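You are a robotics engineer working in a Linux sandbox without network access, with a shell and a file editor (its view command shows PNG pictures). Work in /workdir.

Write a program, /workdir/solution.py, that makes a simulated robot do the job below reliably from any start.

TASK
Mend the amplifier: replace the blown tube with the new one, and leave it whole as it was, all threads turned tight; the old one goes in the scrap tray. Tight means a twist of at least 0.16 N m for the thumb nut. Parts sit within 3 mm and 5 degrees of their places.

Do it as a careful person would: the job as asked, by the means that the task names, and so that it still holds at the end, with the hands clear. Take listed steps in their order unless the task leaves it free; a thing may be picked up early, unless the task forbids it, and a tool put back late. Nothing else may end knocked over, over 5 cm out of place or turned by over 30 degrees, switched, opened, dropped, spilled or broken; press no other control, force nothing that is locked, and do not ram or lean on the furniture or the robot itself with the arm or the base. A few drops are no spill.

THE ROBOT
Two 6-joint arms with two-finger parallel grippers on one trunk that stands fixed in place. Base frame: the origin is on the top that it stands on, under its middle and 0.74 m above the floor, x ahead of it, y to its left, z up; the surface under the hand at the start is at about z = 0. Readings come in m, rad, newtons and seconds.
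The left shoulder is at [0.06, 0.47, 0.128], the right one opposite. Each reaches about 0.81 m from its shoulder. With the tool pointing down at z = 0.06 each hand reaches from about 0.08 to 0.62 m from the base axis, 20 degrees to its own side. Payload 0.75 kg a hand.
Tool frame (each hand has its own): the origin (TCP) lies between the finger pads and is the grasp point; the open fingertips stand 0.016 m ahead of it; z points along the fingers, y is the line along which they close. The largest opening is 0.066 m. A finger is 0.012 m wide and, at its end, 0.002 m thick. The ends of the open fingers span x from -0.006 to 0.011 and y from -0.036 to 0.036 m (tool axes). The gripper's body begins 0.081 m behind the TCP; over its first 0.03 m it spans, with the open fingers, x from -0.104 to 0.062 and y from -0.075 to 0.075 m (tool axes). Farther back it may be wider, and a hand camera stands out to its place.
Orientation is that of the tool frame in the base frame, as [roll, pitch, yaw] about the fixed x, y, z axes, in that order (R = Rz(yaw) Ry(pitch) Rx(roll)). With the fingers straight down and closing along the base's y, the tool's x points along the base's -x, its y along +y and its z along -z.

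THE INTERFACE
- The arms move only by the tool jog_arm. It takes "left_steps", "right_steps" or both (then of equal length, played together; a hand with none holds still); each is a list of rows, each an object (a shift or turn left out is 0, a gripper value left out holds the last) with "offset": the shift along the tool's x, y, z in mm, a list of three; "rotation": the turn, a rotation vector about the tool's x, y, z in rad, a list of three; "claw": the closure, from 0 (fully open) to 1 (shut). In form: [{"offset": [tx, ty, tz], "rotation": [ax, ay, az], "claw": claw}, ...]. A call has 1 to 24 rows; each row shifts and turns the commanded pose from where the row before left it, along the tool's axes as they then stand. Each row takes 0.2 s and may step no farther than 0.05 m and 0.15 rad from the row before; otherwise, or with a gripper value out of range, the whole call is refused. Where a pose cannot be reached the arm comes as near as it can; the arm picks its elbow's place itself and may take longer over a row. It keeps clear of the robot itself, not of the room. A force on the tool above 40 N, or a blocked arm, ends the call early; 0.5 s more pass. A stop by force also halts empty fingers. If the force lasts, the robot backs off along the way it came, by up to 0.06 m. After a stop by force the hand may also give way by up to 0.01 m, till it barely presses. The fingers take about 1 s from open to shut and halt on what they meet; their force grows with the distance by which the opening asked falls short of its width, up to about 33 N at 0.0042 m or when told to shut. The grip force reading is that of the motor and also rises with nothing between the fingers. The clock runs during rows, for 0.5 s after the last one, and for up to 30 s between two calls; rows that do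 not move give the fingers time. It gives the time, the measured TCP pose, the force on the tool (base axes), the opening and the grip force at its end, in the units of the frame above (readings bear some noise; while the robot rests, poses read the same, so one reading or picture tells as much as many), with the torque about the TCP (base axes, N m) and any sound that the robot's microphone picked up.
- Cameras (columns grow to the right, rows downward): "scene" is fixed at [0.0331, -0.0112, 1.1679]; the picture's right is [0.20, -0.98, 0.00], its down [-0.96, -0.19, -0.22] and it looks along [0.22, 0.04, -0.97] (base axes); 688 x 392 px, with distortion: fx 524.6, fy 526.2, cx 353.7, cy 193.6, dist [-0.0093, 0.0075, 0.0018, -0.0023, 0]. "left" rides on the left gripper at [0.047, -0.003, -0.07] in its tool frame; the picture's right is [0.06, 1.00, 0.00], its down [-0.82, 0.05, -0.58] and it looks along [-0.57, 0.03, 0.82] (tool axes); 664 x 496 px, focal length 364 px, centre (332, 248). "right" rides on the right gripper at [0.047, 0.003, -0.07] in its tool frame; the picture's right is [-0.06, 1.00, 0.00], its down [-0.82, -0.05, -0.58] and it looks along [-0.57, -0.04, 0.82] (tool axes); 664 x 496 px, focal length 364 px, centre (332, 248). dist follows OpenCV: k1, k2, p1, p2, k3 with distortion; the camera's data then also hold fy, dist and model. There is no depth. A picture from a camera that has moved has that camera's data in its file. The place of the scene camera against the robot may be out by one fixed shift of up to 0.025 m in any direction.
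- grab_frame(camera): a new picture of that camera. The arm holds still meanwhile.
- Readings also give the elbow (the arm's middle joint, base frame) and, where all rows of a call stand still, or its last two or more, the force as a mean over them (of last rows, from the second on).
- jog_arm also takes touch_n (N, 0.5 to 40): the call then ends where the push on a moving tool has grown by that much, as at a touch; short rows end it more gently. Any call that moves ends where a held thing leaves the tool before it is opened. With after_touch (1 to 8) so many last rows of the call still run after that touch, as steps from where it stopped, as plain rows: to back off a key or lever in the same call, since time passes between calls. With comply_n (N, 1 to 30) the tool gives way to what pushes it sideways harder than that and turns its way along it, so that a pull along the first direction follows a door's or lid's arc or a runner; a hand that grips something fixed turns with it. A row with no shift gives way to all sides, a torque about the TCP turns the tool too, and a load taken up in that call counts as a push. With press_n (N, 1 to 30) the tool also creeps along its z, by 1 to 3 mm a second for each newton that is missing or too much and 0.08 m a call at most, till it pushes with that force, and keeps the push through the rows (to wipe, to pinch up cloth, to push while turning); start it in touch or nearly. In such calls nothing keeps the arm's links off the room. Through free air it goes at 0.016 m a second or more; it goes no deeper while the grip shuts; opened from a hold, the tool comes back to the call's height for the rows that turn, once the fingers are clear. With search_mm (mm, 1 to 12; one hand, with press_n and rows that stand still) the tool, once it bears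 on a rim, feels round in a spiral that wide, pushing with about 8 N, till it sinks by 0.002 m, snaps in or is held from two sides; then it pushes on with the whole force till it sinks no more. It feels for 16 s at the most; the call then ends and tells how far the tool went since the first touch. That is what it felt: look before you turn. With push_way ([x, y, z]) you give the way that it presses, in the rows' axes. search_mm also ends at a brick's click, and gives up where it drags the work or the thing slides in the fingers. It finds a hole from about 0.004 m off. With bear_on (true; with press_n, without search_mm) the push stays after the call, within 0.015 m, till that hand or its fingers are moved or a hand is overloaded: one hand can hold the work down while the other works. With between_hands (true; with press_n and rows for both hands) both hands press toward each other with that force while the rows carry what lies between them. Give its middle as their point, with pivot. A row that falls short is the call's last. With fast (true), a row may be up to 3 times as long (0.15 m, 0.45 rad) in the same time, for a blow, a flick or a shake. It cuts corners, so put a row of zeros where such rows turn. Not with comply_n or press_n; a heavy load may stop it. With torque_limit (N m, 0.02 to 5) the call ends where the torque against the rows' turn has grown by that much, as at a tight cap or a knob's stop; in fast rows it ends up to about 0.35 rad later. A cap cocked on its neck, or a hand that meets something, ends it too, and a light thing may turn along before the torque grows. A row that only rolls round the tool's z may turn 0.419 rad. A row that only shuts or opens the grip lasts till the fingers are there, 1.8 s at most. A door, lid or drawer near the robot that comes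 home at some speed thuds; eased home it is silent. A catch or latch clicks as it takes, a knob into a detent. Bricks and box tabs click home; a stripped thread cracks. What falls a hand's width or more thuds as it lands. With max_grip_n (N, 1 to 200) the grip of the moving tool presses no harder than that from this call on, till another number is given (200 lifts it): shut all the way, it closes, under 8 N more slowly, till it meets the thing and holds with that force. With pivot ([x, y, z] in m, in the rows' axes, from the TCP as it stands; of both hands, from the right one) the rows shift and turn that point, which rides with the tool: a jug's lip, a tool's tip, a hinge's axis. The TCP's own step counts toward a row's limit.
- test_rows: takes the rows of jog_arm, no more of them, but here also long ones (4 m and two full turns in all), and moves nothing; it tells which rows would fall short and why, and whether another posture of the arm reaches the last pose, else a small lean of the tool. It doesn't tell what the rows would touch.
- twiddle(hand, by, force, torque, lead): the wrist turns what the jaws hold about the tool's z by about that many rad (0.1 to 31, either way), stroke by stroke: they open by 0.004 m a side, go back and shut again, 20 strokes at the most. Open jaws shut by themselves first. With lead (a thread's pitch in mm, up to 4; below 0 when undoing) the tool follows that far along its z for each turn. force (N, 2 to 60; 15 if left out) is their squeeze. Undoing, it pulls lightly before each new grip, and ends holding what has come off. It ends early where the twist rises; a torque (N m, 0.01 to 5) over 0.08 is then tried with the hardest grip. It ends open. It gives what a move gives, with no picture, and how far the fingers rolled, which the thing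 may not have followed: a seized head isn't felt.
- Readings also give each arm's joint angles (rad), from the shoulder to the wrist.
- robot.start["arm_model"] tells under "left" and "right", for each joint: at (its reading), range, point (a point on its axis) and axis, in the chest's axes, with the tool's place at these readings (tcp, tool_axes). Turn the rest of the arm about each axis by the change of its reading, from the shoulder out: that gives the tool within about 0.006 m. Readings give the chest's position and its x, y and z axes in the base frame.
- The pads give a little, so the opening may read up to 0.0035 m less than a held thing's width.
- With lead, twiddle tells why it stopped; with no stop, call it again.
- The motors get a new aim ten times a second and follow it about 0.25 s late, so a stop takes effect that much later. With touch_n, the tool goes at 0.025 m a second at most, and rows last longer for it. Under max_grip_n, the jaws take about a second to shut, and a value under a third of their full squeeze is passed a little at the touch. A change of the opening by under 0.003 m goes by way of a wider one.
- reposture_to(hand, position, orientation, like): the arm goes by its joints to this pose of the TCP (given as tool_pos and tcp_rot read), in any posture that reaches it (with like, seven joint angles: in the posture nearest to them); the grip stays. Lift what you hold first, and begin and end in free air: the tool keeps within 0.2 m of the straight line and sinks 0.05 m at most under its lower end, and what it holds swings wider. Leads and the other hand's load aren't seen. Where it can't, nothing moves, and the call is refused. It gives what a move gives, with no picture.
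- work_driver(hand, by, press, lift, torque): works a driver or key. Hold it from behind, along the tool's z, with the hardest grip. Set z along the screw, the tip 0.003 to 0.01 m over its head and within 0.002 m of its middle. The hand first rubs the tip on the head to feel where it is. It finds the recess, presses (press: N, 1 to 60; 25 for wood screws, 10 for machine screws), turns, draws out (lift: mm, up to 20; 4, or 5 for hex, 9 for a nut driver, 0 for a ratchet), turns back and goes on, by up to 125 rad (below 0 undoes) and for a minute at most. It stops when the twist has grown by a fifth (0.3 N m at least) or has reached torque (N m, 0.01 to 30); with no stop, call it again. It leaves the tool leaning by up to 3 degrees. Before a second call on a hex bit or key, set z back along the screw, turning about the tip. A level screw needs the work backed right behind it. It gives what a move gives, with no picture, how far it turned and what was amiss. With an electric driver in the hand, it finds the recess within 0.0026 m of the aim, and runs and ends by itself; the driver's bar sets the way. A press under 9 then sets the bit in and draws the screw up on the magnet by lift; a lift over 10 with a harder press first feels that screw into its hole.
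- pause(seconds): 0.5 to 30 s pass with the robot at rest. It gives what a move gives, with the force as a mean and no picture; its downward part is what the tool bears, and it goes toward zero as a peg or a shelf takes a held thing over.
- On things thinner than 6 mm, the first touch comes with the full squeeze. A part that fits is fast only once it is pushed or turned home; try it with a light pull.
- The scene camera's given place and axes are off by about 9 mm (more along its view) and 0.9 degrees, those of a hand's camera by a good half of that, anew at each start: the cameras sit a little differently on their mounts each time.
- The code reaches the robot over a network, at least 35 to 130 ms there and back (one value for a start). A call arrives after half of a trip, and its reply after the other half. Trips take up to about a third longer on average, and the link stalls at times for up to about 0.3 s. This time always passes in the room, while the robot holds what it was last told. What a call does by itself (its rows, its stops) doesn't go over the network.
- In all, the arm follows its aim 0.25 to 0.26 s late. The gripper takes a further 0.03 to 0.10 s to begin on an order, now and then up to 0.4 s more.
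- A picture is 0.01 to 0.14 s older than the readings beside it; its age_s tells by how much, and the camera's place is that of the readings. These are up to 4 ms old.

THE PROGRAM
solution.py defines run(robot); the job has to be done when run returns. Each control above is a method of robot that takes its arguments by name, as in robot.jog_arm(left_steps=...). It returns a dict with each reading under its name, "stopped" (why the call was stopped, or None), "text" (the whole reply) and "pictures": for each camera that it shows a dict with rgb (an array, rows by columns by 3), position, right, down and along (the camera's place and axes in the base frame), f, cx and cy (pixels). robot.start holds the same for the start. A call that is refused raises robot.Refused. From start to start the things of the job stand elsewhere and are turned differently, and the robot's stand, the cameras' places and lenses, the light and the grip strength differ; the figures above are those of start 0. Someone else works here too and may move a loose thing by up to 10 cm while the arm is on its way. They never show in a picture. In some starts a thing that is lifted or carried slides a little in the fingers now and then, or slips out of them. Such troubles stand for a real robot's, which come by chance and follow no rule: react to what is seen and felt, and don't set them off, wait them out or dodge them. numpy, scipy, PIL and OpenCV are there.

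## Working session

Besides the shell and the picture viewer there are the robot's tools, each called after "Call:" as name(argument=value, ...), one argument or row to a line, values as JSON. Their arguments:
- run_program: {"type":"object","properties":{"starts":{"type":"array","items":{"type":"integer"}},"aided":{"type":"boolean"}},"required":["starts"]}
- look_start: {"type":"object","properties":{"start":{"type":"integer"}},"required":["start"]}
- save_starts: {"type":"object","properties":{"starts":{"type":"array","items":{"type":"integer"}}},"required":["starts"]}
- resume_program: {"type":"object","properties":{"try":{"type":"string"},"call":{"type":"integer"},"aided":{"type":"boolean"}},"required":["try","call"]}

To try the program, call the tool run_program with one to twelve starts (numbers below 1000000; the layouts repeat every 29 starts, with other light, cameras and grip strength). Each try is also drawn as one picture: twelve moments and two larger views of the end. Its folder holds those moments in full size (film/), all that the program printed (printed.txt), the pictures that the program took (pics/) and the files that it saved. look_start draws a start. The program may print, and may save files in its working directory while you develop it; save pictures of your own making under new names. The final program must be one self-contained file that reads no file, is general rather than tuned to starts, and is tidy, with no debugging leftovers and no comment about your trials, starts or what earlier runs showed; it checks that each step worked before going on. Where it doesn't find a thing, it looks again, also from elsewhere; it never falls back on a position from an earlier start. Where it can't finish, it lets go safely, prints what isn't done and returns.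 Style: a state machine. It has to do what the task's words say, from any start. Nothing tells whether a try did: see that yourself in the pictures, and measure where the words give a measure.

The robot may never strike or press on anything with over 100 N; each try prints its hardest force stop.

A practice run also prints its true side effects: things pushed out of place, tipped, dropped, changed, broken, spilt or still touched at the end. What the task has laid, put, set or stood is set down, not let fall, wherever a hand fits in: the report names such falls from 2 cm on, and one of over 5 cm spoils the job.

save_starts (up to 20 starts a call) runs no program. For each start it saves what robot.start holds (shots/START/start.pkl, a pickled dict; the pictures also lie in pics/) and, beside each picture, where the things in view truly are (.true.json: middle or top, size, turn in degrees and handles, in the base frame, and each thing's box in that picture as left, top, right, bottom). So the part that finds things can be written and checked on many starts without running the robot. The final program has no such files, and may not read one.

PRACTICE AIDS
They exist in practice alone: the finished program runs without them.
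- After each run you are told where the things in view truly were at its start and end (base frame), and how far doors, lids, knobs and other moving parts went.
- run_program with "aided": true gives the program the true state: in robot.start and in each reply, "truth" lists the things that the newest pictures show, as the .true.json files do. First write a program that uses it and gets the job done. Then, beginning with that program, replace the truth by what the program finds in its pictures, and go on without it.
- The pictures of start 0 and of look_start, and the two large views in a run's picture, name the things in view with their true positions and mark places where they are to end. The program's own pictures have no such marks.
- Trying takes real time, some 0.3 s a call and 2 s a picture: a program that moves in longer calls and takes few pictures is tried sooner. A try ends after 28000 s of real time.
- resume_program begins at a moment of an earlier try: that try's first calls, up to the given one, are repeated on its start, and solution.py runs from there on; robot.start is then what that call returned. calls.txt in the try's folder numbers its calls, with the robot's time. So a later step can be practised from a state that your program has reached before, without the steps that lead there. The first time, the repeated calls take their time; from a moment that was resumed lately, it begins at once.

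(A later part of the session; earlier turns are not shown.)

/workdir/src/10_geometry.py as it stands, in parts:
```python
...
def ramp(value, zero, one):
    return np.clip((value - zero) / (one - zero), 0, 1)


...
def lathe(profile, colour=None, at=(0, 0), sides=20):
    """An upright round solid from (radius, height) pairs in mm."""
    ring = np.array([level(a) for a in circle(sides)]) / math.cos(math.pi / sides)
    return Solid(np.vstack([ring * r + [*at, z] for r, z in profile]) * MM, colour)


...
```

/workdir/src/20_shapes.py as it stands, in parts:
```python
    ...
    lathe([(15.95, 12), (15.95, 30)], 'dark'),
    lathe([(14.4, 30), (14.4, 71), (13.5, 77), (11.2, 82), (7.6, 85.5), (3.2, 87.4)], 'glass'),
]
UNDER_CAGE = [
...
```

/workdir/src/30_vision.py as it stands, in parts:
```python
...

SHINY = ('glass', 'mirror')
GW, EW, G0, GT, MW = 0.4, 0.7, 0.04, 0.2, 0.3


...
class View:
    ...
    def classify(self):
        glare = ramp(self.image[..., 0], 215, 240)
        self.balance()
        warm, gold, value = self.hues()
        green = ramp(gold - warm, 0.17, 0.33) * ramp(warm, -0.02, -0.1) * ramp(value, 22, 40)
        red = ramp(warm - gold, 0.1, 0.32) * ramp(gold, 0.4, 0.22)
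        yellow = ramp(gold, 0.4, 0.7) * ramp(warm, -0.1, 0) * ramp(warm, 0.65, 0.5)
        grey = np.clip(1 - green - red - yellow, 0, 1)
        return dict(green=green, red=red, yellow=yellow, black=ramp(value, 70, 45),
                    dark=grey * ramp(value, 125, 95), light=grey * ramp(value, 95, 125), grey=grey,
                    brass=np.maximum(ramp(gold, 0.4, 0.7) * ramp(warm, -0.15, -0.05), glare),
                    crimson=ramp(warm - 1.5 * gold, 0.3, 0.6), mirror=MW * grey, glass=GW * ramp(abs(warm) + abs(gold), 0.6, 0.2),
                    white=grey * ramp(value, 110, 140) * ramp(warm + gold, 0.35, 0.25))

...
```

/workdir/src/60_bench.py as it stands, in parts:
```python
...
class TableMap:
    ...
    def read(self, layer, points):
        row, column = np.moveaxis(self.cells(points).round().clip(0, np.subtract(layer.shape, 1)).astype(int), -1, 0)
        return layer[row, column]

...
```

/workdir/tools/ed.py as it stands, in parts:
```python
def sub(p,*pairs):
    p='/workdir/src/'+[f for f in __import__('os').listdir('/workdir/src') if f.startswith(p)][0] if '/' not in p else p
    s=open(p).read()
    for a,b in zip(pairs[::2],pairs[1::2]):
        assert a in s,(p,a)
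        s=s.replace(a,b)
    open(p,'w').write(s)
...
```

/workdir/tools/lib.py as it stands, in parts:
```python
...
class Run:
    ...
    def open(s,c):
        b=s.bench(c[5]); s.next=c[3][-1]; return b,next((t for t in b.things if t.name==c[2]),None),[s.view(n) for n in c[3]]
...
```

```bash
cd /workdir; sed -n 290,560p src/80_job.py
```

```text
        taker = bench.other(giver)
        if not tube.marked:
            tube.local = spun(tube.local, bearing((inv(tube.local) @ giver.mount())[:3, 3]))
        pose, grasp = self.select(self.meeting_plans(), f'the hands cannot pass the {tube.name}')
        self.pilot.go(giver, pose)
        self.gauge()
        taker.open(tube.OPENING)
        self.pilot.travel(taker, backed(tube.pose @ grasp, 0.07))
        for distance in (0.048, 0):
            if not bench.gauge(tube, [bench.look(taker)], shifts=(4, 4, 4)):
                raise Trouble(f'the {taker.side} camera does not find the {tube.name}')
            taker.settle(backed(tube.pose @ grasp, distance), 1.5 * MM, tries=2)
        taker.grip()
        leaving = giver if abs(taker.width - tube.WIDTH) < 4 * MM else taker
        tube.hand_to(bench.other(leaving))
        leaving.open(tube.OPENING)
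        leaving.move(backed(leaving.pose, 0.06), 0.012)
        self.gauge()
        return self.choose

    def tray_plans(self):
        """Poses, in the amplifier's frame, in which the held tube lies nearly flat in the tray."""
        bench, tube, arm = self.bench, self.thing, self.thing.holder
        room, held = bench.clearance(arm, tube, tube.OPENING, tube, beside=[]), inv(tube.local)
        options = []
        for heading, slope, spin in itertools.product(circle(24), range(0, 46, 3), (0, math.pi)):
            pose = spun(flat_pose(0, 0, heading) @ frame(turn([0, (slope - 90) * DEG, 0])), spin - heading_of(held))
            pose = shifted(pose, -apply(pose, tube.middle))
            pose = raised(pose, TRAY_FLOOR - apply(pose, tube.points)[:, 2].min())
            options += [(slope / 10 + abs(math.sin(heading)) + abs(ahead) / 30 + spin / 10,
                         bench.tray.pose @ shifted(pose, level(heading) * ahead * MM)) for ahead in (0, 10, 20, -10)]
        for _, pose in sorted(options, key=lambda option: option[0]):
            if self.pilot.allows(arm, pose @ held, room):
                yield inv(bench.amplifier) @ pose

    def scrap(self):
        """Lay the blown tube in the tray, while the other hand's camera watches."""
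        bench, tube, arm = self.bench, self.thing, self.thing.holder
        scene, complaint = bench.overview(), 'the hand cannot get into the scrap tray'
        for thing in (bench.tray, bench.new):
            bench.locate(thing, [scene], anywhere=thing is bench.tray)
        place, planned = self.select(self.tray_plans(), complaint), bench.tray.centre
        self.pilot.go(arm, self.hand_for(raised(place, 0.06)))
        view = self.pilot.look_at(planned, target=bench.tray, distance=Tray.SIGHT) or bench.overview()
        if not bench.locate(bench.tray, [view]):
            raise Trouble('the scrap tray is not in sight')
        if norm(bench.tray.centre - planned) > 0.015:
            return self.choose
        self.gauge()
        pose = self.hand_for(raised(self.select(self.tray_plans(), complaint), 7 * MM))
        arm.settle(pose, 3 * MM, tries=2)
        arm.lower(pose, 0.022)
        arm.open(arm.width + 8 * MM)
        arm.rise(0.09)
        self.pilot.stow(bench.other(arm))
        self.pilot.stow(arm)
        tube.sure = bench.locate(tube, [bench.overview()])
        return self.choose

    def plug_in(self):
        """Press the new tube into its socket, red stripe to red mark."""
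        tube, arm = self.thing, self.thing.holder
        if not tube.near_seat(0.012, 0.05):
            self.pilot.go(arm, self.hand_for(raised(tube.seat, 0.045)))
            self.gauge()
        over = raised(shifted(tube.seat, self.grope()), tube.ENTRY)
        self.steady(over, 0.8 * MM)
        arm.sounds = ''
        arm.lower(self.hand_for(over), tube.ENTRY + 0.008)
        if not tube.near_seat(4 * MM, 8 * MM):
            arm.press(12, search_mm=3)
            self.gauge()
        for force in (12, 18):
            if tube.near_seat(4 * MM, 8 * MM) and 'snap' not in arm.sounds:
                arm.press(force)
        self.gauge()
        if tube.seated:
            self.let_go(0.045)
        else:
            arm.move(raised(arm.pose, 0.012), 4 * MM, free=False)
        return self.choose

    # ---- cage

    def fit_cage(self):
        """Lower the cage over the tubes till the studs come through its flange."""
        bench, cage, arm = self.bench, self.thing, self.thing.holder
        watcher = bench.other(arm)
        if not cage.near_seat(0.012, 0.12):
            self.pilot.go(arm, self.hand_for(raised(cage.seat, 0.11)))
        self.pilot.look_at(apply(bench.amplifier, (-0.02, 0.1, DECK + 0.02)), target=cage,
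                           dislike=lambda heading: 2 * abs(wrap(heading - bench.calibration.x[2] + 0.8)))
        if cage.offset(cage.seat)[1] > 0.06:
            self.steady(raised(cage.seat, 0.1), 3 * MM, watcher)
        over = raised(shifted(cage.seat, self.grope()), cage.ENTRY)
        self.steady(over, 1 * MM, watcher)
        arm.lower(self.hand_for(over), cage.ENTRY + 0.01)
        self.gauge(watcher)
        if cage.seated:
            self.let_go(0.05)
        else:
            arm.move(self.hand_for(over), 4 * MM, free=False)
        return self.choose

    def grope(self):
        """A small shift that differs from try to try."""
        return level(2.4 * self.tries) * 0.7 * MM * math.sqrt(max(self.tries - 1, 0))

    # ---- thumb nuts

    def straddle(self):
        """Put the open fingers round the nut on its stud, leaning away from the cage."""
        bench, nut, arm = self.bench, self.thing, self.thing.arm
        grasp = next((g for g in (nut.grasp(0, tilt) for tilt in range(15, 30)) if self.can_fit(arm, g)), None)
        if grasp is None:
            raise Trouble(f'the {nut.name} is out of reach')

        def pose():
            return frame((bench.amplifier @ nut.seat)[:3, :3], nut.pose[:3, 3]) @ grasp

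        if norm(arm.miss(pose())) > 0.015:
            self.pilot.go(arm, raised(pose(), 0.03))
            arm.open(nut.OPENING)
        nut.sure = bench.locate(nut, [bench.look(arm)], anywhere=False)
        if not nut.seated:
            raise Trouble(f'the {nut.name} is not on its stud')
        seen = THREAD_TURNS - nut.offset(nut.seat)[1] / THREAD_PITCH
        nut.turns = max(np.clip(nut.turns, seen - 2, seen + 2), 0.1)
        arm.settle(pose(), 1 * MM, tries=3)
        return arm

    def undo_nut(self):
        """Turn the nut back by up to six half turns, but not off the end of its thread."""
        nut, arm = self.thing, self.straddle()
        back = math.pi / 2
        if nut.tight:
            nut.tight = False
            arm.stroke(math.pi / 4, -3 * math.pi / 4, HARD)
            nut.turns, back = nut.turns - 3 / 8, math.pi
        for _ in range(min(6, int(2 * nut.turns - 0.1))):
            arm.stroke(back, -math.pi, LIGHT)
            nut.turns, back = nut.turns - 0.5, math.pi
        arm.play([arm.opening(nut.OPENING)] + arm.roll_rows(back - math.pi / 2))
        return self.choose

    def lift_nut(self):
        """A last quarter turn and a light pull: the nut comes along, or needs more."""
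        nut, arm = self.thing, self.straddle()
        arm.stroke(math.pi / 2, -math.pi / 2, FIRM)
        arm.grip()
        start = arm.pose
        nut.hand_to(arm)
        for height in (4 * MM, 8 * MM, 12 * MM):
            arm.move(raised(start, height), 4 * MM, free=False)
            if arm.miss(raised(start, height))[2] > 4.5 * MM and arm.force[2] < -6:
                arm.move(start, 4 * MM, free=False)
                arm.open(nut.OPENING)
                return self.choose
        arm.rise(0.015)
        self.gauge()
        nut.turns = 0
        return self.choose

    def start_nut(self):
        """Set the held nut on its stud and give it the first quarter turn."""
        nut, arm = self.thing, self.thing.holder
        seat = nut.seat_for(inv(nut.local))
        if not nut.near_seat(0.012, 0.04):
            self.pilot.go(arm, self.hand_for(raised(seat, 0.03)))
            self.gauge()
        over = raised(shifted(seat, self.grope()), nut.ENTRY)
        self.steady(over, 0.9 * MM)
        arm.lower(self.hand_for(over), 0.02)
        self.gauge()
        if nut.near_seat(2.5 * MM, 7.8 * MM):
            nut.hand_to(None)
            nut.turns = 0.25
            arm.play([dict(claw=1.0)] + arm.roll_rows(math.pi / 2), max_grip_n=LIGHT)
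            arm.open(nut.OPENING)
            arm.play(arm.roll_rows(-math.pi / 2))
        else:
            arm.move(self.hand_for(over), 4 * MM, free=False)
        return self.choose

    def wind_nut(self):
        """Turn the nut down by up to six half turns, to a little short of the flange."""
        nut, arm = self.thing, self.straddle()
        back = -math.pi / 2
        for _ in range(min(6, int(2 * (THREAD_TURNS - nut.turns) - 0.1))):
            arm.stroke(back, math.pi, LIGHT)
            nut.turns, back = nut.turns + 0.5, -math.pi
        arm.play([arm.opening(nut.OPENING)] + arm.roll_rows(back + math.pi / 2))
        return self.choose

    def tighten_nut(self):
        """Turn on in small steps with a hard grip till the twist is well over what is asked."""
        nut, arm = self.thing, self.straddle()
        arm.stroke(-math.pi / 2, 0, HARD)
        twists, turned = [0.0, 0.0], 0.0
        while turned < math.pi and min(twists[-2:]) < self.TIGHT_TWIST:
            angle = 0.1 if twists[-1] < 0.1 else 0.03
            arm.play(arm.roll_rows(angle) + [{}] * 2)
            twists.append(arm.twist)
            turned += angle
        arm.open(nut.OPENING)
        arm.play(arm.roll_rows(math.pi / 2 - turned))
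        arm.rise(0.03, 0.01)
        nut.sure = self.bench.locate(nut, [self.bench.look(arm)], anywhere=False)
        nut.tight = sorted(twists)[-2] > 0.85 * self.TIGHT_TWIST and nut.near_seat(3 * MM, 2.5 * MM)
        return self.choose

    # ---- endings

    def withdraw(self, arm):
        """Lift a hand out of whatever it is in, letting go of all but a thing that it carries."""
        if not arm.held:
            arm.open(max(arm.width, min(arm.width + 0.012, 0.04)))
        if arm.pose[2, 3] < 0.22:
            arm.rise(0.04, 0.008)

    def recover(self):
        for arm in self.bench.arms:
            self.withdraw(arm)
        if self.surveyed:
            self.bench.calibration.set_amplifier(self.bench.amplifier, 2 * MM)
            self.bench.overview()
        return self.choose

    def finish(self):
        for arm in self.bench.arms:
            self.pilot.stow(arm)
        print('The amplifier is mended and the blown tube is in the scrap tray.')

    def give_up(self):
        """Put down what is held, clear the hands and tell what is not done."""
        for arm in self.bench.arms:
            try:
                if arm.held:
                    arm.lower(arm.pose, arm.pose[2, 3])
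                    arm.open(arm.held.OPENING)
                self.withdraw(arm)
                self.pilot.stow(arm)
            except (Trouble, self.robot.Refused) as trouble:
                print(f'The {arm.side} hand could not be cleared: {trouble}.')
        print(f'Stopped because {self.troubles[-1]}.')
        for thing, need in self.pending():
            print(f'Not done: {need} the {thing.name}.')


def run(robot):
    job = Job(robot)
    while job.state:
        job.step()
```

```bash
cd /workdir; ls tools exp; cat tools/lib.py; cat tools/ed.py; cat tools/build
```

```text
exp:
base.py
common.py
dev.py
e1.py
e10.py
e11.py
e12.py
e13.py
e14.py
e2.py
e3.py
e4.py
e5.py
e6.py
e7.py
e8.py
e9.py
probe.py

tools:
ba.py
build
crops.py
ed.py
gal.py
kin.py
last
lib.py
mock.py
mock2
mont.py
pics.py
seg
show
states
summ.py
t1.py
t10.py
t11.py
t12.py
t13.py
t14.py
t15.py
t16.py
t17.py
t18.py
t19.py
t2.py
t20.py
t21.py
t22.py
t23.py
t24.py
t25.py
t3.py
t30.py
t4.py
t5.py
t6.py
t7.py
t8.py
t9.py
vis.py
import glob,pickle,sys
exec(''.join(open(f).read() for f in sorted(glob.glob('/workdir/src/*.py'))))
np.set_printoptions(precision=1,suppress=True,linewidth=200)
class Fake:
    def __init__(s,start): s.start=start
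def load(d): return pickle.load(open(d+'/log.pkl','rb'))
import os,json
import io,zlib
GRID=TableMap().grid
_P={}
def PTS(n,t):
    if n not in _P: _P[n]=filling(t.solids)
    return _P[n]
class Run:
    def __init__(s,g):
        s.d=glob.glob(f'/workdir/runs/{g}')[0] if '/' not in g else g; s.log=load(s.d); s.__dict__.update(pickle.load(open(s.d+'/dev.pkl','rb'))); s.name=s.d.split('/')[-1]
    def bench(s,blob):
        u=pickle.Unpickler(io.BytesIO(zlib.decompress(blob))); u.persistent_load=lambda n:s if n=='robot' else globals().get(n.replace('OLD_','').replace('NEW_','')); o=u.load()
        b=o[3].bench if isinstance(o,tuple) else o
        for a in b.arms: a.foot=FOOT.moved(frame(None,a.shoulder*[1,1,0]))
        for t in b.things: t.points=PTS(t.name,t)
        return o
    def picture(s,no):
        m=s.views[no]; p=dict(s.log[m['log']][2]['pictures'][m['side']]); p['rgb']=cv2.imdecode(p['rgb'],1); return p
    def view(s,no):
        m=s.views[no]; v=View(s.picture(no)); v.pose,v.exact,v.no=m['pose'],m['exact'],no; v.hidden=np.frombuffer(zlib.decompress(m['hid']),np.uint8).reshape(v.hidden.shape).copy(); return v
    def grab_frame(s,camera): return dict(pictures={camera:s.picture(s.next)})
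    def case(s,call,kinds=('locate','gauge'),k=0):
        c=[c for c in s.cases if c[0]==call and c[1] in kinds][k]; return s.open(c)
    def open(s,c):
        b=s.bench(c[5]); s.next=c[3][-1]; return b,next((t for t in b.things if t.name==c[2]),None),[s.view(n) for n in c[3]]
    def truth(s,no,b,th):
        """(centre in amp frame, entry)"""
        amp=None
        for n,kw,o in s.log[:s.views[no]['log']+1]:
            t=o.get('truth') or []; t=t['things'] if isinstance(t,dict) else t
            for x in t:
                if x['name']=='tube amplifier': amp=np.r_[np.subtract(x['centre'][:2],(.034,0)),0]
        n={'cage':'tube cage'}.get(th.name,th.name.replace('left ','').replace('right ',''))
        m=[(x['centre']-amp,x) for x in t if x['name']==n and amp is not None]
        return min(m,key=lambda e:norm(e[0]-apply(inv(b.amplifier),th.centre)) if th.local is not None else 0) if m else (None,None)
def overlay(v,solids,pose,others=(),im=None):
    if im is None: im=np.ascontiguousarray((255*(v.image[...,::-1].clip(0,255)/255)**0.7).astype(np.uint8))
    camera=inv(pose)@v.pose; P,N,C=v.outline(camera,solids,placed(others,inv(pose)))
    if len(P):
        px=v.pixels(apply(inv(camera),P)); off,ok=v.find_edges(px,unit((N@camera[:3,:3])[:,:2]),C,3)
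        for u,g in zip(px,ok&(abs(off)<1.5)): cv2.circle(im,tuple(np.round(u).astype(int)),1,(255,255,0) if g else (255,0,255),-1)
    return cv2.copyMakeBorder(im,0,496-im.shape[0],0,0,cv2.BORDER_CONSTANT)[:,:664]
def save(ims,cols,sc=1,name='a'):
    ims=[cv2.resize(i,None,fx=sc,fy=sc,interpolation=cv2.INTER_AREA if sc<1 else cv2.INTER_CUBIC) for i in ims]
    while len(ims)%cols: ims.append(ims[0]*0)
    cv2.imwrite(f'/workdir/view/{name}.png',np.vstack([np.hstack(ims[i:i+cols]) for i in range(0,len(ims),cols)]))
def crop(v,c,M,mid,r,n=300):
    u=v.pixels(apply(inv(c),mid)); k=n/2/(r*v.focal/norm(apply(inv(c),mid)))
    im=cv2.warpAffine((255*(v.image[...,::-1].clip(0,255)/255)**0.7).astype(np.uint8),np.array([[k,0,n/2-u[0]*k],[0,k,n/2-u[1]*k]]),(n,n),flags=cv2.INTER_CUBIC)
    P,N,C=v.outline(c,M)
    if len(P):
        px=v.pixels(apply(inv(c),P)); off,ok=v.find_edges(px,unit((N@c[:3,:3])[:,:2]),C,3)
        for q,g in zip(px,ok&(abs(off)<1.5)): cv2.circle(im,tuple(np.round((q-u)*k+n/2).astype(int)),1,(255,255,0) if g else (255,0,255),-1)
    return im

def ps(T): l,h=split(T,-UP); return '%s t%.0f h%.0f'%((T[:3,3]/MM).round().astype(int).tolist(),norm(l)/DEG,h/DEG)
def why(arm,pose,without=None,width=None,load=None,B=None):
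    b=B or job.bench; S=b.solids(without); f,body=hand_points(round((width or arm.width)/MM)); o=[]
    for n,P in (('fing',apply(pose,f)),('body',apply(pose,body)),('load',apply(pose@load.local,load.points) if load else None),('fore',np.linspace(*arm.links(arm.inverse(pose))[1:],6))):
        if P is not None:
            d,k=min((x.distance(P).min(),k) for k,x in enumerate(S)); o.append('%s z%.0f leaf%.0f %.0f@%s'%(n,P[:,2].min()/MM,np.maximum(b.table.read(b.table.leaflet_room(),P),P[:,2]-.27).min()/MM,d/MM,(S[k].middle/MM).round()))
    print(ps(pose),'q',np.round(arm.inverse(pose),2).tolist(),*o,sep=' | ')

def tmap(b):
    t=b.table; m=np.zeros((*t.bare.shape,3),np.uint8); m[t.ever_bare]=(0,70,0); m[t.bare]=(0,170,0); m[t.leaflet_room()<1e-4]=(255,255,255); m[t.cover(b.solids())]+=np.uint8((0,0,150))
    return m[::-1,::-1]
def sub(p,*pairs):
    p='/workdir/src/'+[f for f in __import__('os').listdir('/workdir/src') if f.startswith(p)][0] if '/' not in p else p
    s=open(p).read()
    for a,b in zip(pairs[::2],pairs[1::2]):
        assert a in s,(p,a)
        s=s.replace(a,b)
    open(p,'w').write(s)
def cut(p,a,b,new):
    p='/workdir/src/'+[f for f in __import__('os').listdir('/workdir/src') if f.startswith(p)][0] if '/' not in p else p
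    s=open(p).read(); i=s.index(a); j=s.index(b,i) if b else len(s); open(p,'w').write(s[:i]+new+s[j:])
#!/usr/bin/env python3
# build [final] | build [RUN CALL] [-x 'python code'] : dev build
import sys,glob,pickle,base64,py_compile
a=sys.argv[1:]; s=''.join(open(f).read() for f in sorted(glob.glob('/workdir/src/*.py')))
if a!=['final']:
    if '-x' in a: i=a.index('-x'); s+='\n'+a[i+1]+'\n'; a=a[:i]
    if a:
        S=[x for x in pickle.load(open(glob.glob(f'/workdir/runs/{a[0]}')[0]+'/dev.pkl','rb'))['snaps'] if x[0]==int(a[1])][0]; print(S[:2]); s+=f"SNAP='{base64.b64encode(S[2]).decode()}'\n"
    s+=open('/workdir/exp/dev.py').read()
open('/workdir/solution.py','w').write(s); py_compile.compile('/workdir/solution.py',doraise=True)
```

```bash
cd /workdir; cat exp/dev.py; cat tools/t30.py; cat tools/gal.py; nproc; free -g
```

```text
# ======== dev wrapper
import pickle, time, traceback, sys
LOG=[]; TXT=open('dev.txt','w'); NCALL=[0]
def f1(a,n=1): return '['+' '.join(f'{x:.{n}f}' for x in np.ravel(a))+']'
def say(*a): print(*a,file=TXT,flush=True)
def pstr(T):
    lean=turn_between(-UP,T[:3,2]); return f1(T[:3,3]/MM)+f1(lean[:2]/DEG)+' hd %.1f'%(bearing(-turn(-lean)@T[:3,0])/DEG)
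def ostr(T):
    lean=turn_between(UP,T[:3,2]); return f1(T[:3,3]/MM)+f1(lean[:2]/DEG)+' yaw %.1f'%(bearing(turn(-lean)@T[:3,0])/DEG)
class Rec:
    def __init__(s,r): s._r=r; s.start=r.start; s.Refused=r.Refused; s.truth=r.start.get('truth'); LOG.append(('start',{},r.start))
    def __getattr__(s,n):
        def f(**kw):
            o=getattr(s._r,n)(**kw); NCALL[0]+=1
            LOG.append((n,kw,o))
            if o.get('truth'): s.truth=o['truth']
            s.lastkw=(n,{k:(v if 'steps' not in k else len(v)) for k,v in kw.items()})
            return o
        return f
_note=Arm.note
def note(s,o):
    _note(s,o)
    if not hasattr(s,'aim'): return
    std=('time_s','left_','right_','chest','left joints','right joints','truth','stops so far')
    extra=[l for l in o['text'].split('\n') if not l.startswith(std)]
    n,kw=s.robot.lastkw
    say(f"#{NCALL[0]} t{o['time_s']:.0f} {s.side[0]} {n[:3]}",*[f'{k}={v}' if 'steps' not in k else v for k,v in kw.items()],'|',pstr(s.pose),'F'+f1(s.force,0),'Tz%.2f w%.1f'%(s.torque[2],s.width/MM),*extra)
Arm.note=note
_fit=Fit.__init__; NFIT=[0]
def fit_init(s,views,solids,camera,cov,*a,**kw):
    t=time.time(); _fit(s,views,solids,camera,cov,*a,**kw); NFIT[0]+=1; s.no=NFIT[0]
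    who=[f.name for f in traceback.extract_stack()[-5:-1]]
    s.chi=norm(np.linalg.lstsq(s.root,s.x,rcond=1e-6)[0])
    if who[-1]=='update': say(f'#{NCALL[0]}   f{s.no} {who[-3]}/{who[-2]} {s.score:.2f} n{s.count} chi{s.chi:.1f}'); draw(s)
def draw(s):
    ims=[]
    for v in s.views[-2:]:
        im=np.ascontiguousarray((255*(v.image[...,::-1].clip(0,255)/255)**0.7).astype(np.uint8)); c=s.camera(v,s.x)
        P,N,C=v.outline(c,s.solids,s.others,s.keep)
        cv2.drawContours(im,cv2.findContours(v.hidden.astype(np.uint8),cv2.RETR_LIST,cv2.CHAIN_APPROX_SIMPLE)[0],-1,(120,60,0),1)
        if len(P):
            px=v.pixels(apply(inv(c),P)); off,ok=v.find_edges(px,unit((N@c[:3,:3])[:,:2]),C,3)
            for u,g in zip(px,ok&(abs(off)<1.5)): cv2.circle(im,tuple(np.round(u).astype(int)),1,(255,255,0) if g else (255,0,255),-1)
        ims.append(cv2.copyMakeBorder(im,0,496-im.shape[0],0,0,cv2.BORDER_CONSTANT)[:,:664])
    cv2.imwrite(f'fit{s.no:03d}.jpg',np.hstack(ims),[cv2.IMWRITE_JPEG_QUALITY,85])
Fit.__init__=fit_init
_ft=fit_thing; FITS=[]
def fit_thing(*a,**k):
    f=_ft(*a,**k); FITS.append(f); return f
def versus(b,th):
    t=b.robot.truth; t=t['things'] if isinstance(t,dict) else t or []
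    n={'cage':'tube cage'}.get(th.name,th.name.replace('left ','').replace('right ',''))
    for x in t:
        if x['name']=='tube amplifier': AMP0[:]=np.r_[np.subtract(x['centre'][:2],(.034,0)),0]
    c=apply(inv(b.amplifier),th.centre)
    m=[(norm(x['centre']-AMP0-c),'TRUE-est'+f1((x['centre']-AMP0-c)/MM)+' yaw %.0f tilt %.0f'%(x['yaw']+90,x['tilt'])) for x in t if x['name']==n]
    return min(m)[1] if m else ''
AMP0=np.zeros(3)
def watch(name):
    old=getattr(Bench,name)
    def f(b,th,views,*a,**k):
        FITS.clear(); t=time.time(); before=None if th.local is None else th.local.copy(); CASES.append((NCALL[0],name,th.name,[v.no for v in views],k,dumps(b)))
        r=old(b,th,views,*a,**k)
        fit=(min(FITS,key=lambda f:norm(f.pose[:3,3]-th.pose[:3,3])) if r else max(FITS,key=lambda f:f.score)) if FITS else None
        if fit: draw(fit)
        d=pose_step(inv(before)@th.local) if r and before is not None else np.zeros(6)
        say(f'#{NCALL[0]}   {name} {th.name}:','ok' if r else 'FAIL',fit and f'f{fit.no} {fit.score:.2f}/{fit.merit:.2f} n{fit.count} of{len(FITS)}',ostr(inv(b.amplifier)@th.pose)+' d%.1fmm %.1fdeg'%(norm(d[3:])/MM,norm(d[:3])/DEG)+(' unmarked' if not getattr(th,'marked',1) else '')+' '+versus(b,th) if r else '',f'({time.time()-t:.1f}s)')
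        return r
    setattr(Bench,name,f)
CASES=[]; watch('locate'); watch('gauge')
import io,base64,zlib
class _P(pickle.Pickler):
    def persistent_id(s,o):
        if isinstance(o,Rec): return 'robot'
        if isinstance(o,type) and globals().get(o.__name__) is o and o.__module__==__name__: return o.__name__
        if isinstance(o,View): return 'none'
        if isinstance(o,np.ndarray) and o.shape==GRID.shape: return 'GRID'
        if isinstance(o,list):
            for n in ('NUT','CAGE','TUBE','TRAY'):
                if o is globals()[n]: return n
GRID=TableMap().grid
def dumps(obj):
    b=io.BytesIO(); _P(b).dump(obj); return zlib.compress(b.getvalue())
def unsnap(robot):
    u=pickle.Unpickler(io.BytesIO(zlib.decompress(base64.b64decode(SNAP)))); u.persistent_load=lambda n:robot if n=='robot' else globals().get(n)
    NCALL[0],NFIT[0],AMP0[:],obj=u.load(); return obj
VIEWS=[]; SNAPS=[]
def record(name):
    old=getattr(Bench,name)
    def f(b,*a,**k):
        CASES.append((NCALL[0]+1,name,a[0].side if a else 'scene',[len(VIEWS)],k,dumps(b)))
        v=old(b,*a,**k); v.no=len(VIEWS); side=a[0].side if a else 'scene'
        VIEWS.append(dict(call=NCALL[0],log=len(LOG)-1,side=side,pose=v.pose,amp=b.amplifier,exact=v.exact,hid=zlib.compress(v.hidden.tobytes()))); return v
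    setattr(Bench,name,f)
record('look'); record('overview')
def run(robot):
    robot=Rec(robot)
    try:
        job=unsnap(robot) if 'SNAP' in globals() else Job(robot)
        if 'PREP' in globals(): PREP(job)
        while job.state:
            name=job.state.__name__; n=len(job.troubles)
            if name!='choose':
                say(f'=== #{NCALL[0]} {name} {job.thing and job.thing.name}'); SNAPS.append((NCALL[0],name,dumps((NCALL[0],NFIT[0],AMP0,job))))
                if 'STOP' in globals() and STOP(job): break
            job.step()
            for t in job.troubles[n:]: say('!!! TROUBLE',t)
    except BaseException: say('!!! CRASH',traceback.format_exc()); print(traceback.format_exc()[-300:])
    finally:
        for n,kw,o in LOG:
            for p in (o.get('pictures') or {}).values():
                if p['rgb'].ndim==3: p['rgb']=cv2.imencode('.jpg',p['rgb'],[cv2.IMWRITE_JPEG_QUALITY,96,cv2.IMWRITE_JPEG_SAMPLING_FACTOR,cv2.IMWRITE_JPEG_SAMPLING_FACTOR_444])[1].ravel()
        pickle.dump(LOG,open('log.pkl','wb')); pickle.dump(dict(views=VIEWS,snaps=SNAPS,cases=CASES),open('dev.pkl','wb'))
# tube fits vs truth. chain=1: held priors are chained through our own results
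exec(open('/workdir/tools/lib.py').read())
import multiprocessing as mp
cv2.setNumThreads(1)
RUNS=sorted(d for d in glob.glob('/workdir/runs/'+os.environ.get('R','02[013]*')))
def work(d):
    r=Run(d); out=[]
    for c in r.cases:
        if c[1] not in('gauge','locate') or 'tube' not in c[2] or c[0]<23: continue
        b=r.bench(c[5]); th=next(t for t in b.things if t.name==c[2])
        if th.local is None: continue
        t,e=r.truth(c[3][-1],b,th)
        if e is None: continue
        tilt=lambda:math.degrees(math.acos(np.clip(th.pose[2,2],-1,1)))
        err=lambda:(t-apply(inv(b.amplifier),th.centre-th.pose[:3,2]*MM))/MM
        if norm(err())>12 or abs(tilt()-e['tilt'])>20: continue
        V=[r.view(n) for n in c[3]]; side=r.views[c[3][-1]]['side']
        kind=th.name[0]+(('.take' if side!=th.holder.side else '.base' if crosswise(th.local) else '.axial' if lengthwise(th.local) else '.slant') if c[1]=='gauge' else ('.stand' if e['tilt']<10 else '.lie' if e['tilt']>80 else '.lean')+('S' if side=='scene' else str(len(V))))
        if os.environ.get('K') and not re.search(os.environ['K'],kind): continue
        FITS.clear()
        ok=TAKE(b,th,V) if 'take' in kind else b.gauge(th,V) if c[1]=='gauge' else b.locate(th,V,0)
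        f=min(FITS,key=lambda f:norm(f.pose-th.pose))
        out.append((kind,r.name,c[0],ok,f.score,f.merit,f.count,tilt()-e['tilt'],norm(err()),crop(V[-1],inv(f.pose)@V[-1].pose,th.solids,th.middle,.06,260)))
    return out
FITS=[]; _ft=fit_thing
def fit_thing(*a,**k): FITS.append(_ft(*a,**k)); return FITS[-1]
def TAKE(b,th,V):
    a=b.other(th.holder); V[0].hidden=V[0].cover(placed(finger_solids(a.width,whole=True),a.pose),4); return b.gauge(th,V,4)
def model(z=70,r=14.4,rd=14.4,top=87.4,dome=True):
    prof=[(rd*math.cos(a),top-rd+rd*math.sin(a)) for a in np.radians([0,22,42,62,80])]
    TUBE[3:]=[lathe([(r,30),(r,z)],'glass'),lathe([(rd,z)]+prof,'mirror')] if dome else [lathe([(r,30)]+prof,'glass')]
if 'X' in os.environ: exec(os.environ['X'])
with mp.Pool(2) as p: O=[x for o in p.map(work,RUNS,1) for x in o]
for k in sorted({o[0] for o in O}):
    A=np.array([o[3:9] for o in O if o[0]==k],float)
    print('%-9s n%3d fail%2d score %.2f/%.2f merit %.2f/%.2f cnt%3.0f tilt %.1f/%.1f pos %.1f/%.1f'%(k,len(A),(1-A[:,0]).sum(),np.median(A[:,1]),A[:,1].min(),np.median(A[:,2]),A[:,2].min(),np.median(A[:,3]),np.sqrt((A[:,4]**2).mean()),abs(A[:,4]).max(),np.median(A[:,5]),A[:,5].max()))
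W=sorted([o for o in O if 'S' not in o[0]],key=lambda o:-abs(o[7])-10*(not o[3]))[:10]
for o in W: cv2.putText(o[9],'%s %s#%d %.0f %.2f'%(o[0],o[1][9:],o[2],o[7],o[4]),(2,14),0,.45,(0,255,255))
save([o[9] for o in W],5)
# gal.py cols size RUN:call[,call] ...  raw crops around the fitted pose of locate/gauge cases
exec(open('/workdir/tools/lib.py').read())
import re
def fitted(r,call,name):
    l=[l for l in open(r.d+'/dev.txt') if l.startswith(f'#{call} ') and name in l and ': ok' in l][0]
    m=re.search(r'\[(.*?)\]\[(.*?)\] yaw (\S+)',l); p,le=(np.array(m[i].split(),float) for i in (1,2))
    return frame(turn(np.r_[le*DEG,0])@turn(UP*float(m[3])*DEG),p*MM)
if __name__=='__main__':
  ims=[]
  for a in sys.argv[3:]:
    g,cs=a.split(':'); r=Run(g)
    for c in cs.split(','):
        o=c.endswith('o'); c=int(c.rstrip('o')); case=[k for k in r.cases if k[0]==c and k[1] in('locate','gauge')][-1]; b,th,vs=r.open(case); T=b.amplifier@fitted(r,c,th.name)
        ims.append(crop(vs[-1],inv(T)@vs[-1].pose,th.solids if o else [lathe([(.1,500),(.1,501)],'red')],th.middle,1.2*norm(th.points-th.middle,axis=1).max(),int(sys.argv[2])))
        cv2.putText(ims[-1],str(c),(2,14),0,.5,(0,255,255))
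  save(ims,int(sys.argv[1]))
2
               total        used        free      shared  buff/cache   available
Mem:               3           0           3           0           0           3
Swap:              0           0           0
```

```bash
cd /workdir; cat > /tmp/e.py <<'EOF'
exec(open('/workdir/tools/ed.py').read())
sub('20',"""    lathe([(14.4, 30), (14.4, 71), (13.5, 77), (11.2, 82), (7.6, 85.5), (3.2, 87.4)], 'glass'),
""","""    lathe([(14.35, 30), (14.35, 70)], 'glass'),
    lathe([(14, 70), (14, 73.5), (13, 78.7), (10.4, 82.9), (6.6, 85.9), (2.4, 87.3)], 'mirror'),
""")
sub('30',"""SHINY = ('glass', 'mirror')
GW, EW, G0, GT, MW = 0.4, 0.7, 0.04, 0.2, 0.3
""","""SHINY = ('glass', 'mirror')
""","G0 ** 2","0.04 ** 2","""crimson=ramp(warm - 1.5 * gold, 0.3, 0.6), mirror=MW * grey, glass=GW * ramp(abs(warm) + abs(gold), 0.6, 0.2),""",
"""crimson=ramp(warm - 1.5 * gold, 0.3, 0.6),
                    mirror=0.3 * grey, glass=0.4 * ramp(abs(warm) + abs(gold), 0.6, 0.2),""","EW * (","0.7 * (","GT * np","0.2 * np")
sub('80',"shifts=(4, 4, 4)","sideways=4")
EOF
python3 /tmp/e.py; python3 tools/t30.py 2>&1 | tail -20; cat tools/states; tools/states '023*143' | head -60
```

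```text
b.axial   n 50 fail 0 score 0.87/0.63 merit 0.55/0.36 cnt 66 tilt 0.4/0.8 pos 1.1/4.0
b.base    n 16 fail 0 score 0.92/0.78 merit 0.59/0.42 cnt 42 tilt 1.3/3.2 pos 1.2/3.0
b.lieS    n  1 fail 0 score 0.90/0.90 merit 0.52/0.52 cnt 53 tilt 0.3/0.3 pos 1.9/1.9
b.stand1  n 19 fail 0 score 0.85/0.76 merit 0.68/0.64 cnt 67 tilt 0.8/1.0 pos 2.2/2.7
b.take    n 29 fail 0 score 0.84/0.63 merit 0.54/0.39 cnt 63 tilt 1.2/4.0 pos 2.5/4.6
n.axial   n 89 fail 0 score 0.76/0.54 merit 0.47/0.30 cnt 57 tilt 2.5/16.0 pos 1.1/8.4
n.base    n  5 fail 0 score 0.73/0.69 merit 0.51/0.40 cnt 59 tilt 1.2/1.9 pos 1.3/2.3
n.lean1   n  4 fail 0 score 0.68/0.66 merit 0.51/0.41 cnt 43 tilt 2.9/3.7 pos 1.9/3.3
n.lean2   n  2 fail 0 score 0.73/0.70 merit 0.52/0.51 cnt 76 tilt 0.7/1.0 pos 1.3/1.4
n.leanS   n  2 fail 0 score 0.62/0.60 merit 0.37/0.34 cnt 31 tilt 7.7/7.9 pos 6.0/6.9
n.lie1    n 39 fail 2 score 0.70/0.00 merit 0.47/0.00 cnt 53 tilt 0.3/0.7 pos 2.2/8.0
n.lie2    n 32 fail 0 score 0.72/0.59 merit 0.49/0.37 cnt100 tilt 0.3/0.7 pos 1.6/4.6
n.lieS    n  7 fail 2 score 0.63/0.40 merit 0.45/0.17 cnt 47 tilt 0.1/0.3 pos 2.4/8.3
n.slant   n  3 fail 0 score 0.74/0.70 merit 0.52/0.52 cnt 63 tilt 3.0/4.4 pos 2.0/2.2
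n.stand1  n 53 fail 0 score 0.75/0.59 merit 0.53/0.41 cnt 57 tilt 0.5/1.0 pos 1.9/3.6
n.stand2  n 13 fail 0 score 0.78/0.71 merit 0.52/0.48 cnt 91 tilt 0.3/0.6 pos 1.3/3.7
n.standS  n 10 fail 0 score 0.85/0.61 merit 0.55/0.42 cnt 32 tilt 0.2/0.2 pos 1.8/4.0
n.take    n  4 fail 0 score 0.80/0.79 merit 0.46/0.38 cnt 62 tilt 0.5/0.6 pos 1.2/6.0
#!/usr/bin/env python3
import sys,glob,re
for d in sorted(glob.glob('/workdir/runs/'+sys.argv[1]),key=lambda d:int(d.split('start')[-1])):
    o=[];T=open(d+'/dev.txt').read()
    for l in T.split('\n'):
        if l.startswith('==='):
            p=l.split(); s=p[2].replace('_nut','')+'.'+p[3][0]
            if o and o[-1].split('+')[0].endswith(':'+s): o[-1]+='+'
            else: o.append(p[1][1:]+':'+s)
        if l.startswith('!!!'): o.append('!!('+l[12:][-45:]+')')
        if 'FAIL' in l: o.append('FAIL'+l.split()[0])
    al=[float(x) for x in re.findall(r'look/align ([\d.]+)',T)]
    print(d.split('start')[-1],'|',*o,'| align<.7:',[a for a in al if a<.7])
143 | 0:survey.N 21:undo.l+ 43:lift.l 52:set_aside.l 66:undo.r+ 89:lift.r !!(the right thumb nut left the fingers) 98:recover.r 102:find.r FAIL#105 FAIL#107 113:pick.c 123:set_aside.c 136:pick.b 146:scrap.b FAIL#147 167:find.n FAIL#183 198:pick.n 208:hand_over.n FAIL#210 !!(the new tube cannot be made out in the hand) 210:recover.n 213:hand_over.n 225:plug_in.n 248:pick.c 257:fit_cage.c 297:pick.r 309:set_aside.r !!(here is no free place for the right thumb nut) 310:recover.r 313:set_aside.r !!(here is no free place for the right thumb nut) 314:recover.r 317:set_aside.r !!(here is no free place for the right thumb nut) 318:recover.r 321:set_aside.r !!(here is no free place for the right thumb nut) 322:recover.r 325:set_aside.r !!(here is no free place for the right thumb nut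) 326:recover.r 329:set_aside.r !!(here is no free place for the right thumb nut) 330:recover.r 332:set_aside.r !!(here is no free place for the right thumb nut) 333:recover.r 335:set_aside.r !!(here is no free place for the right thumb nut) 336:recover.r 338:set_aside.r !!(here is no free place for the right thumb nut) 339:recover.r 341:set_aside.r !!(here is no free place for the right thumb nut) 342:recover.r 344:set_aside.r !!(here is no free place for the right thumb nut) 345:recover.r 347:set_aside.r !!(here is no free place for the right thumb nut) 348:recover.r 350:set_aside.r !!(here is no free place for the right thumb nut) 351:recover.r 353:set_aside.r !!(here is no free place for the right thumb nut) 354:recover.r !!(the step recover keeps failing) | align<.7: [0.69, 0.67, 0.65, 0.0, 0.0, 0.0, 0.0, 0.1, 0.0, 0.0, 0.0, 0.68, 0.69, 0.49, 0.52, 0.6]
```

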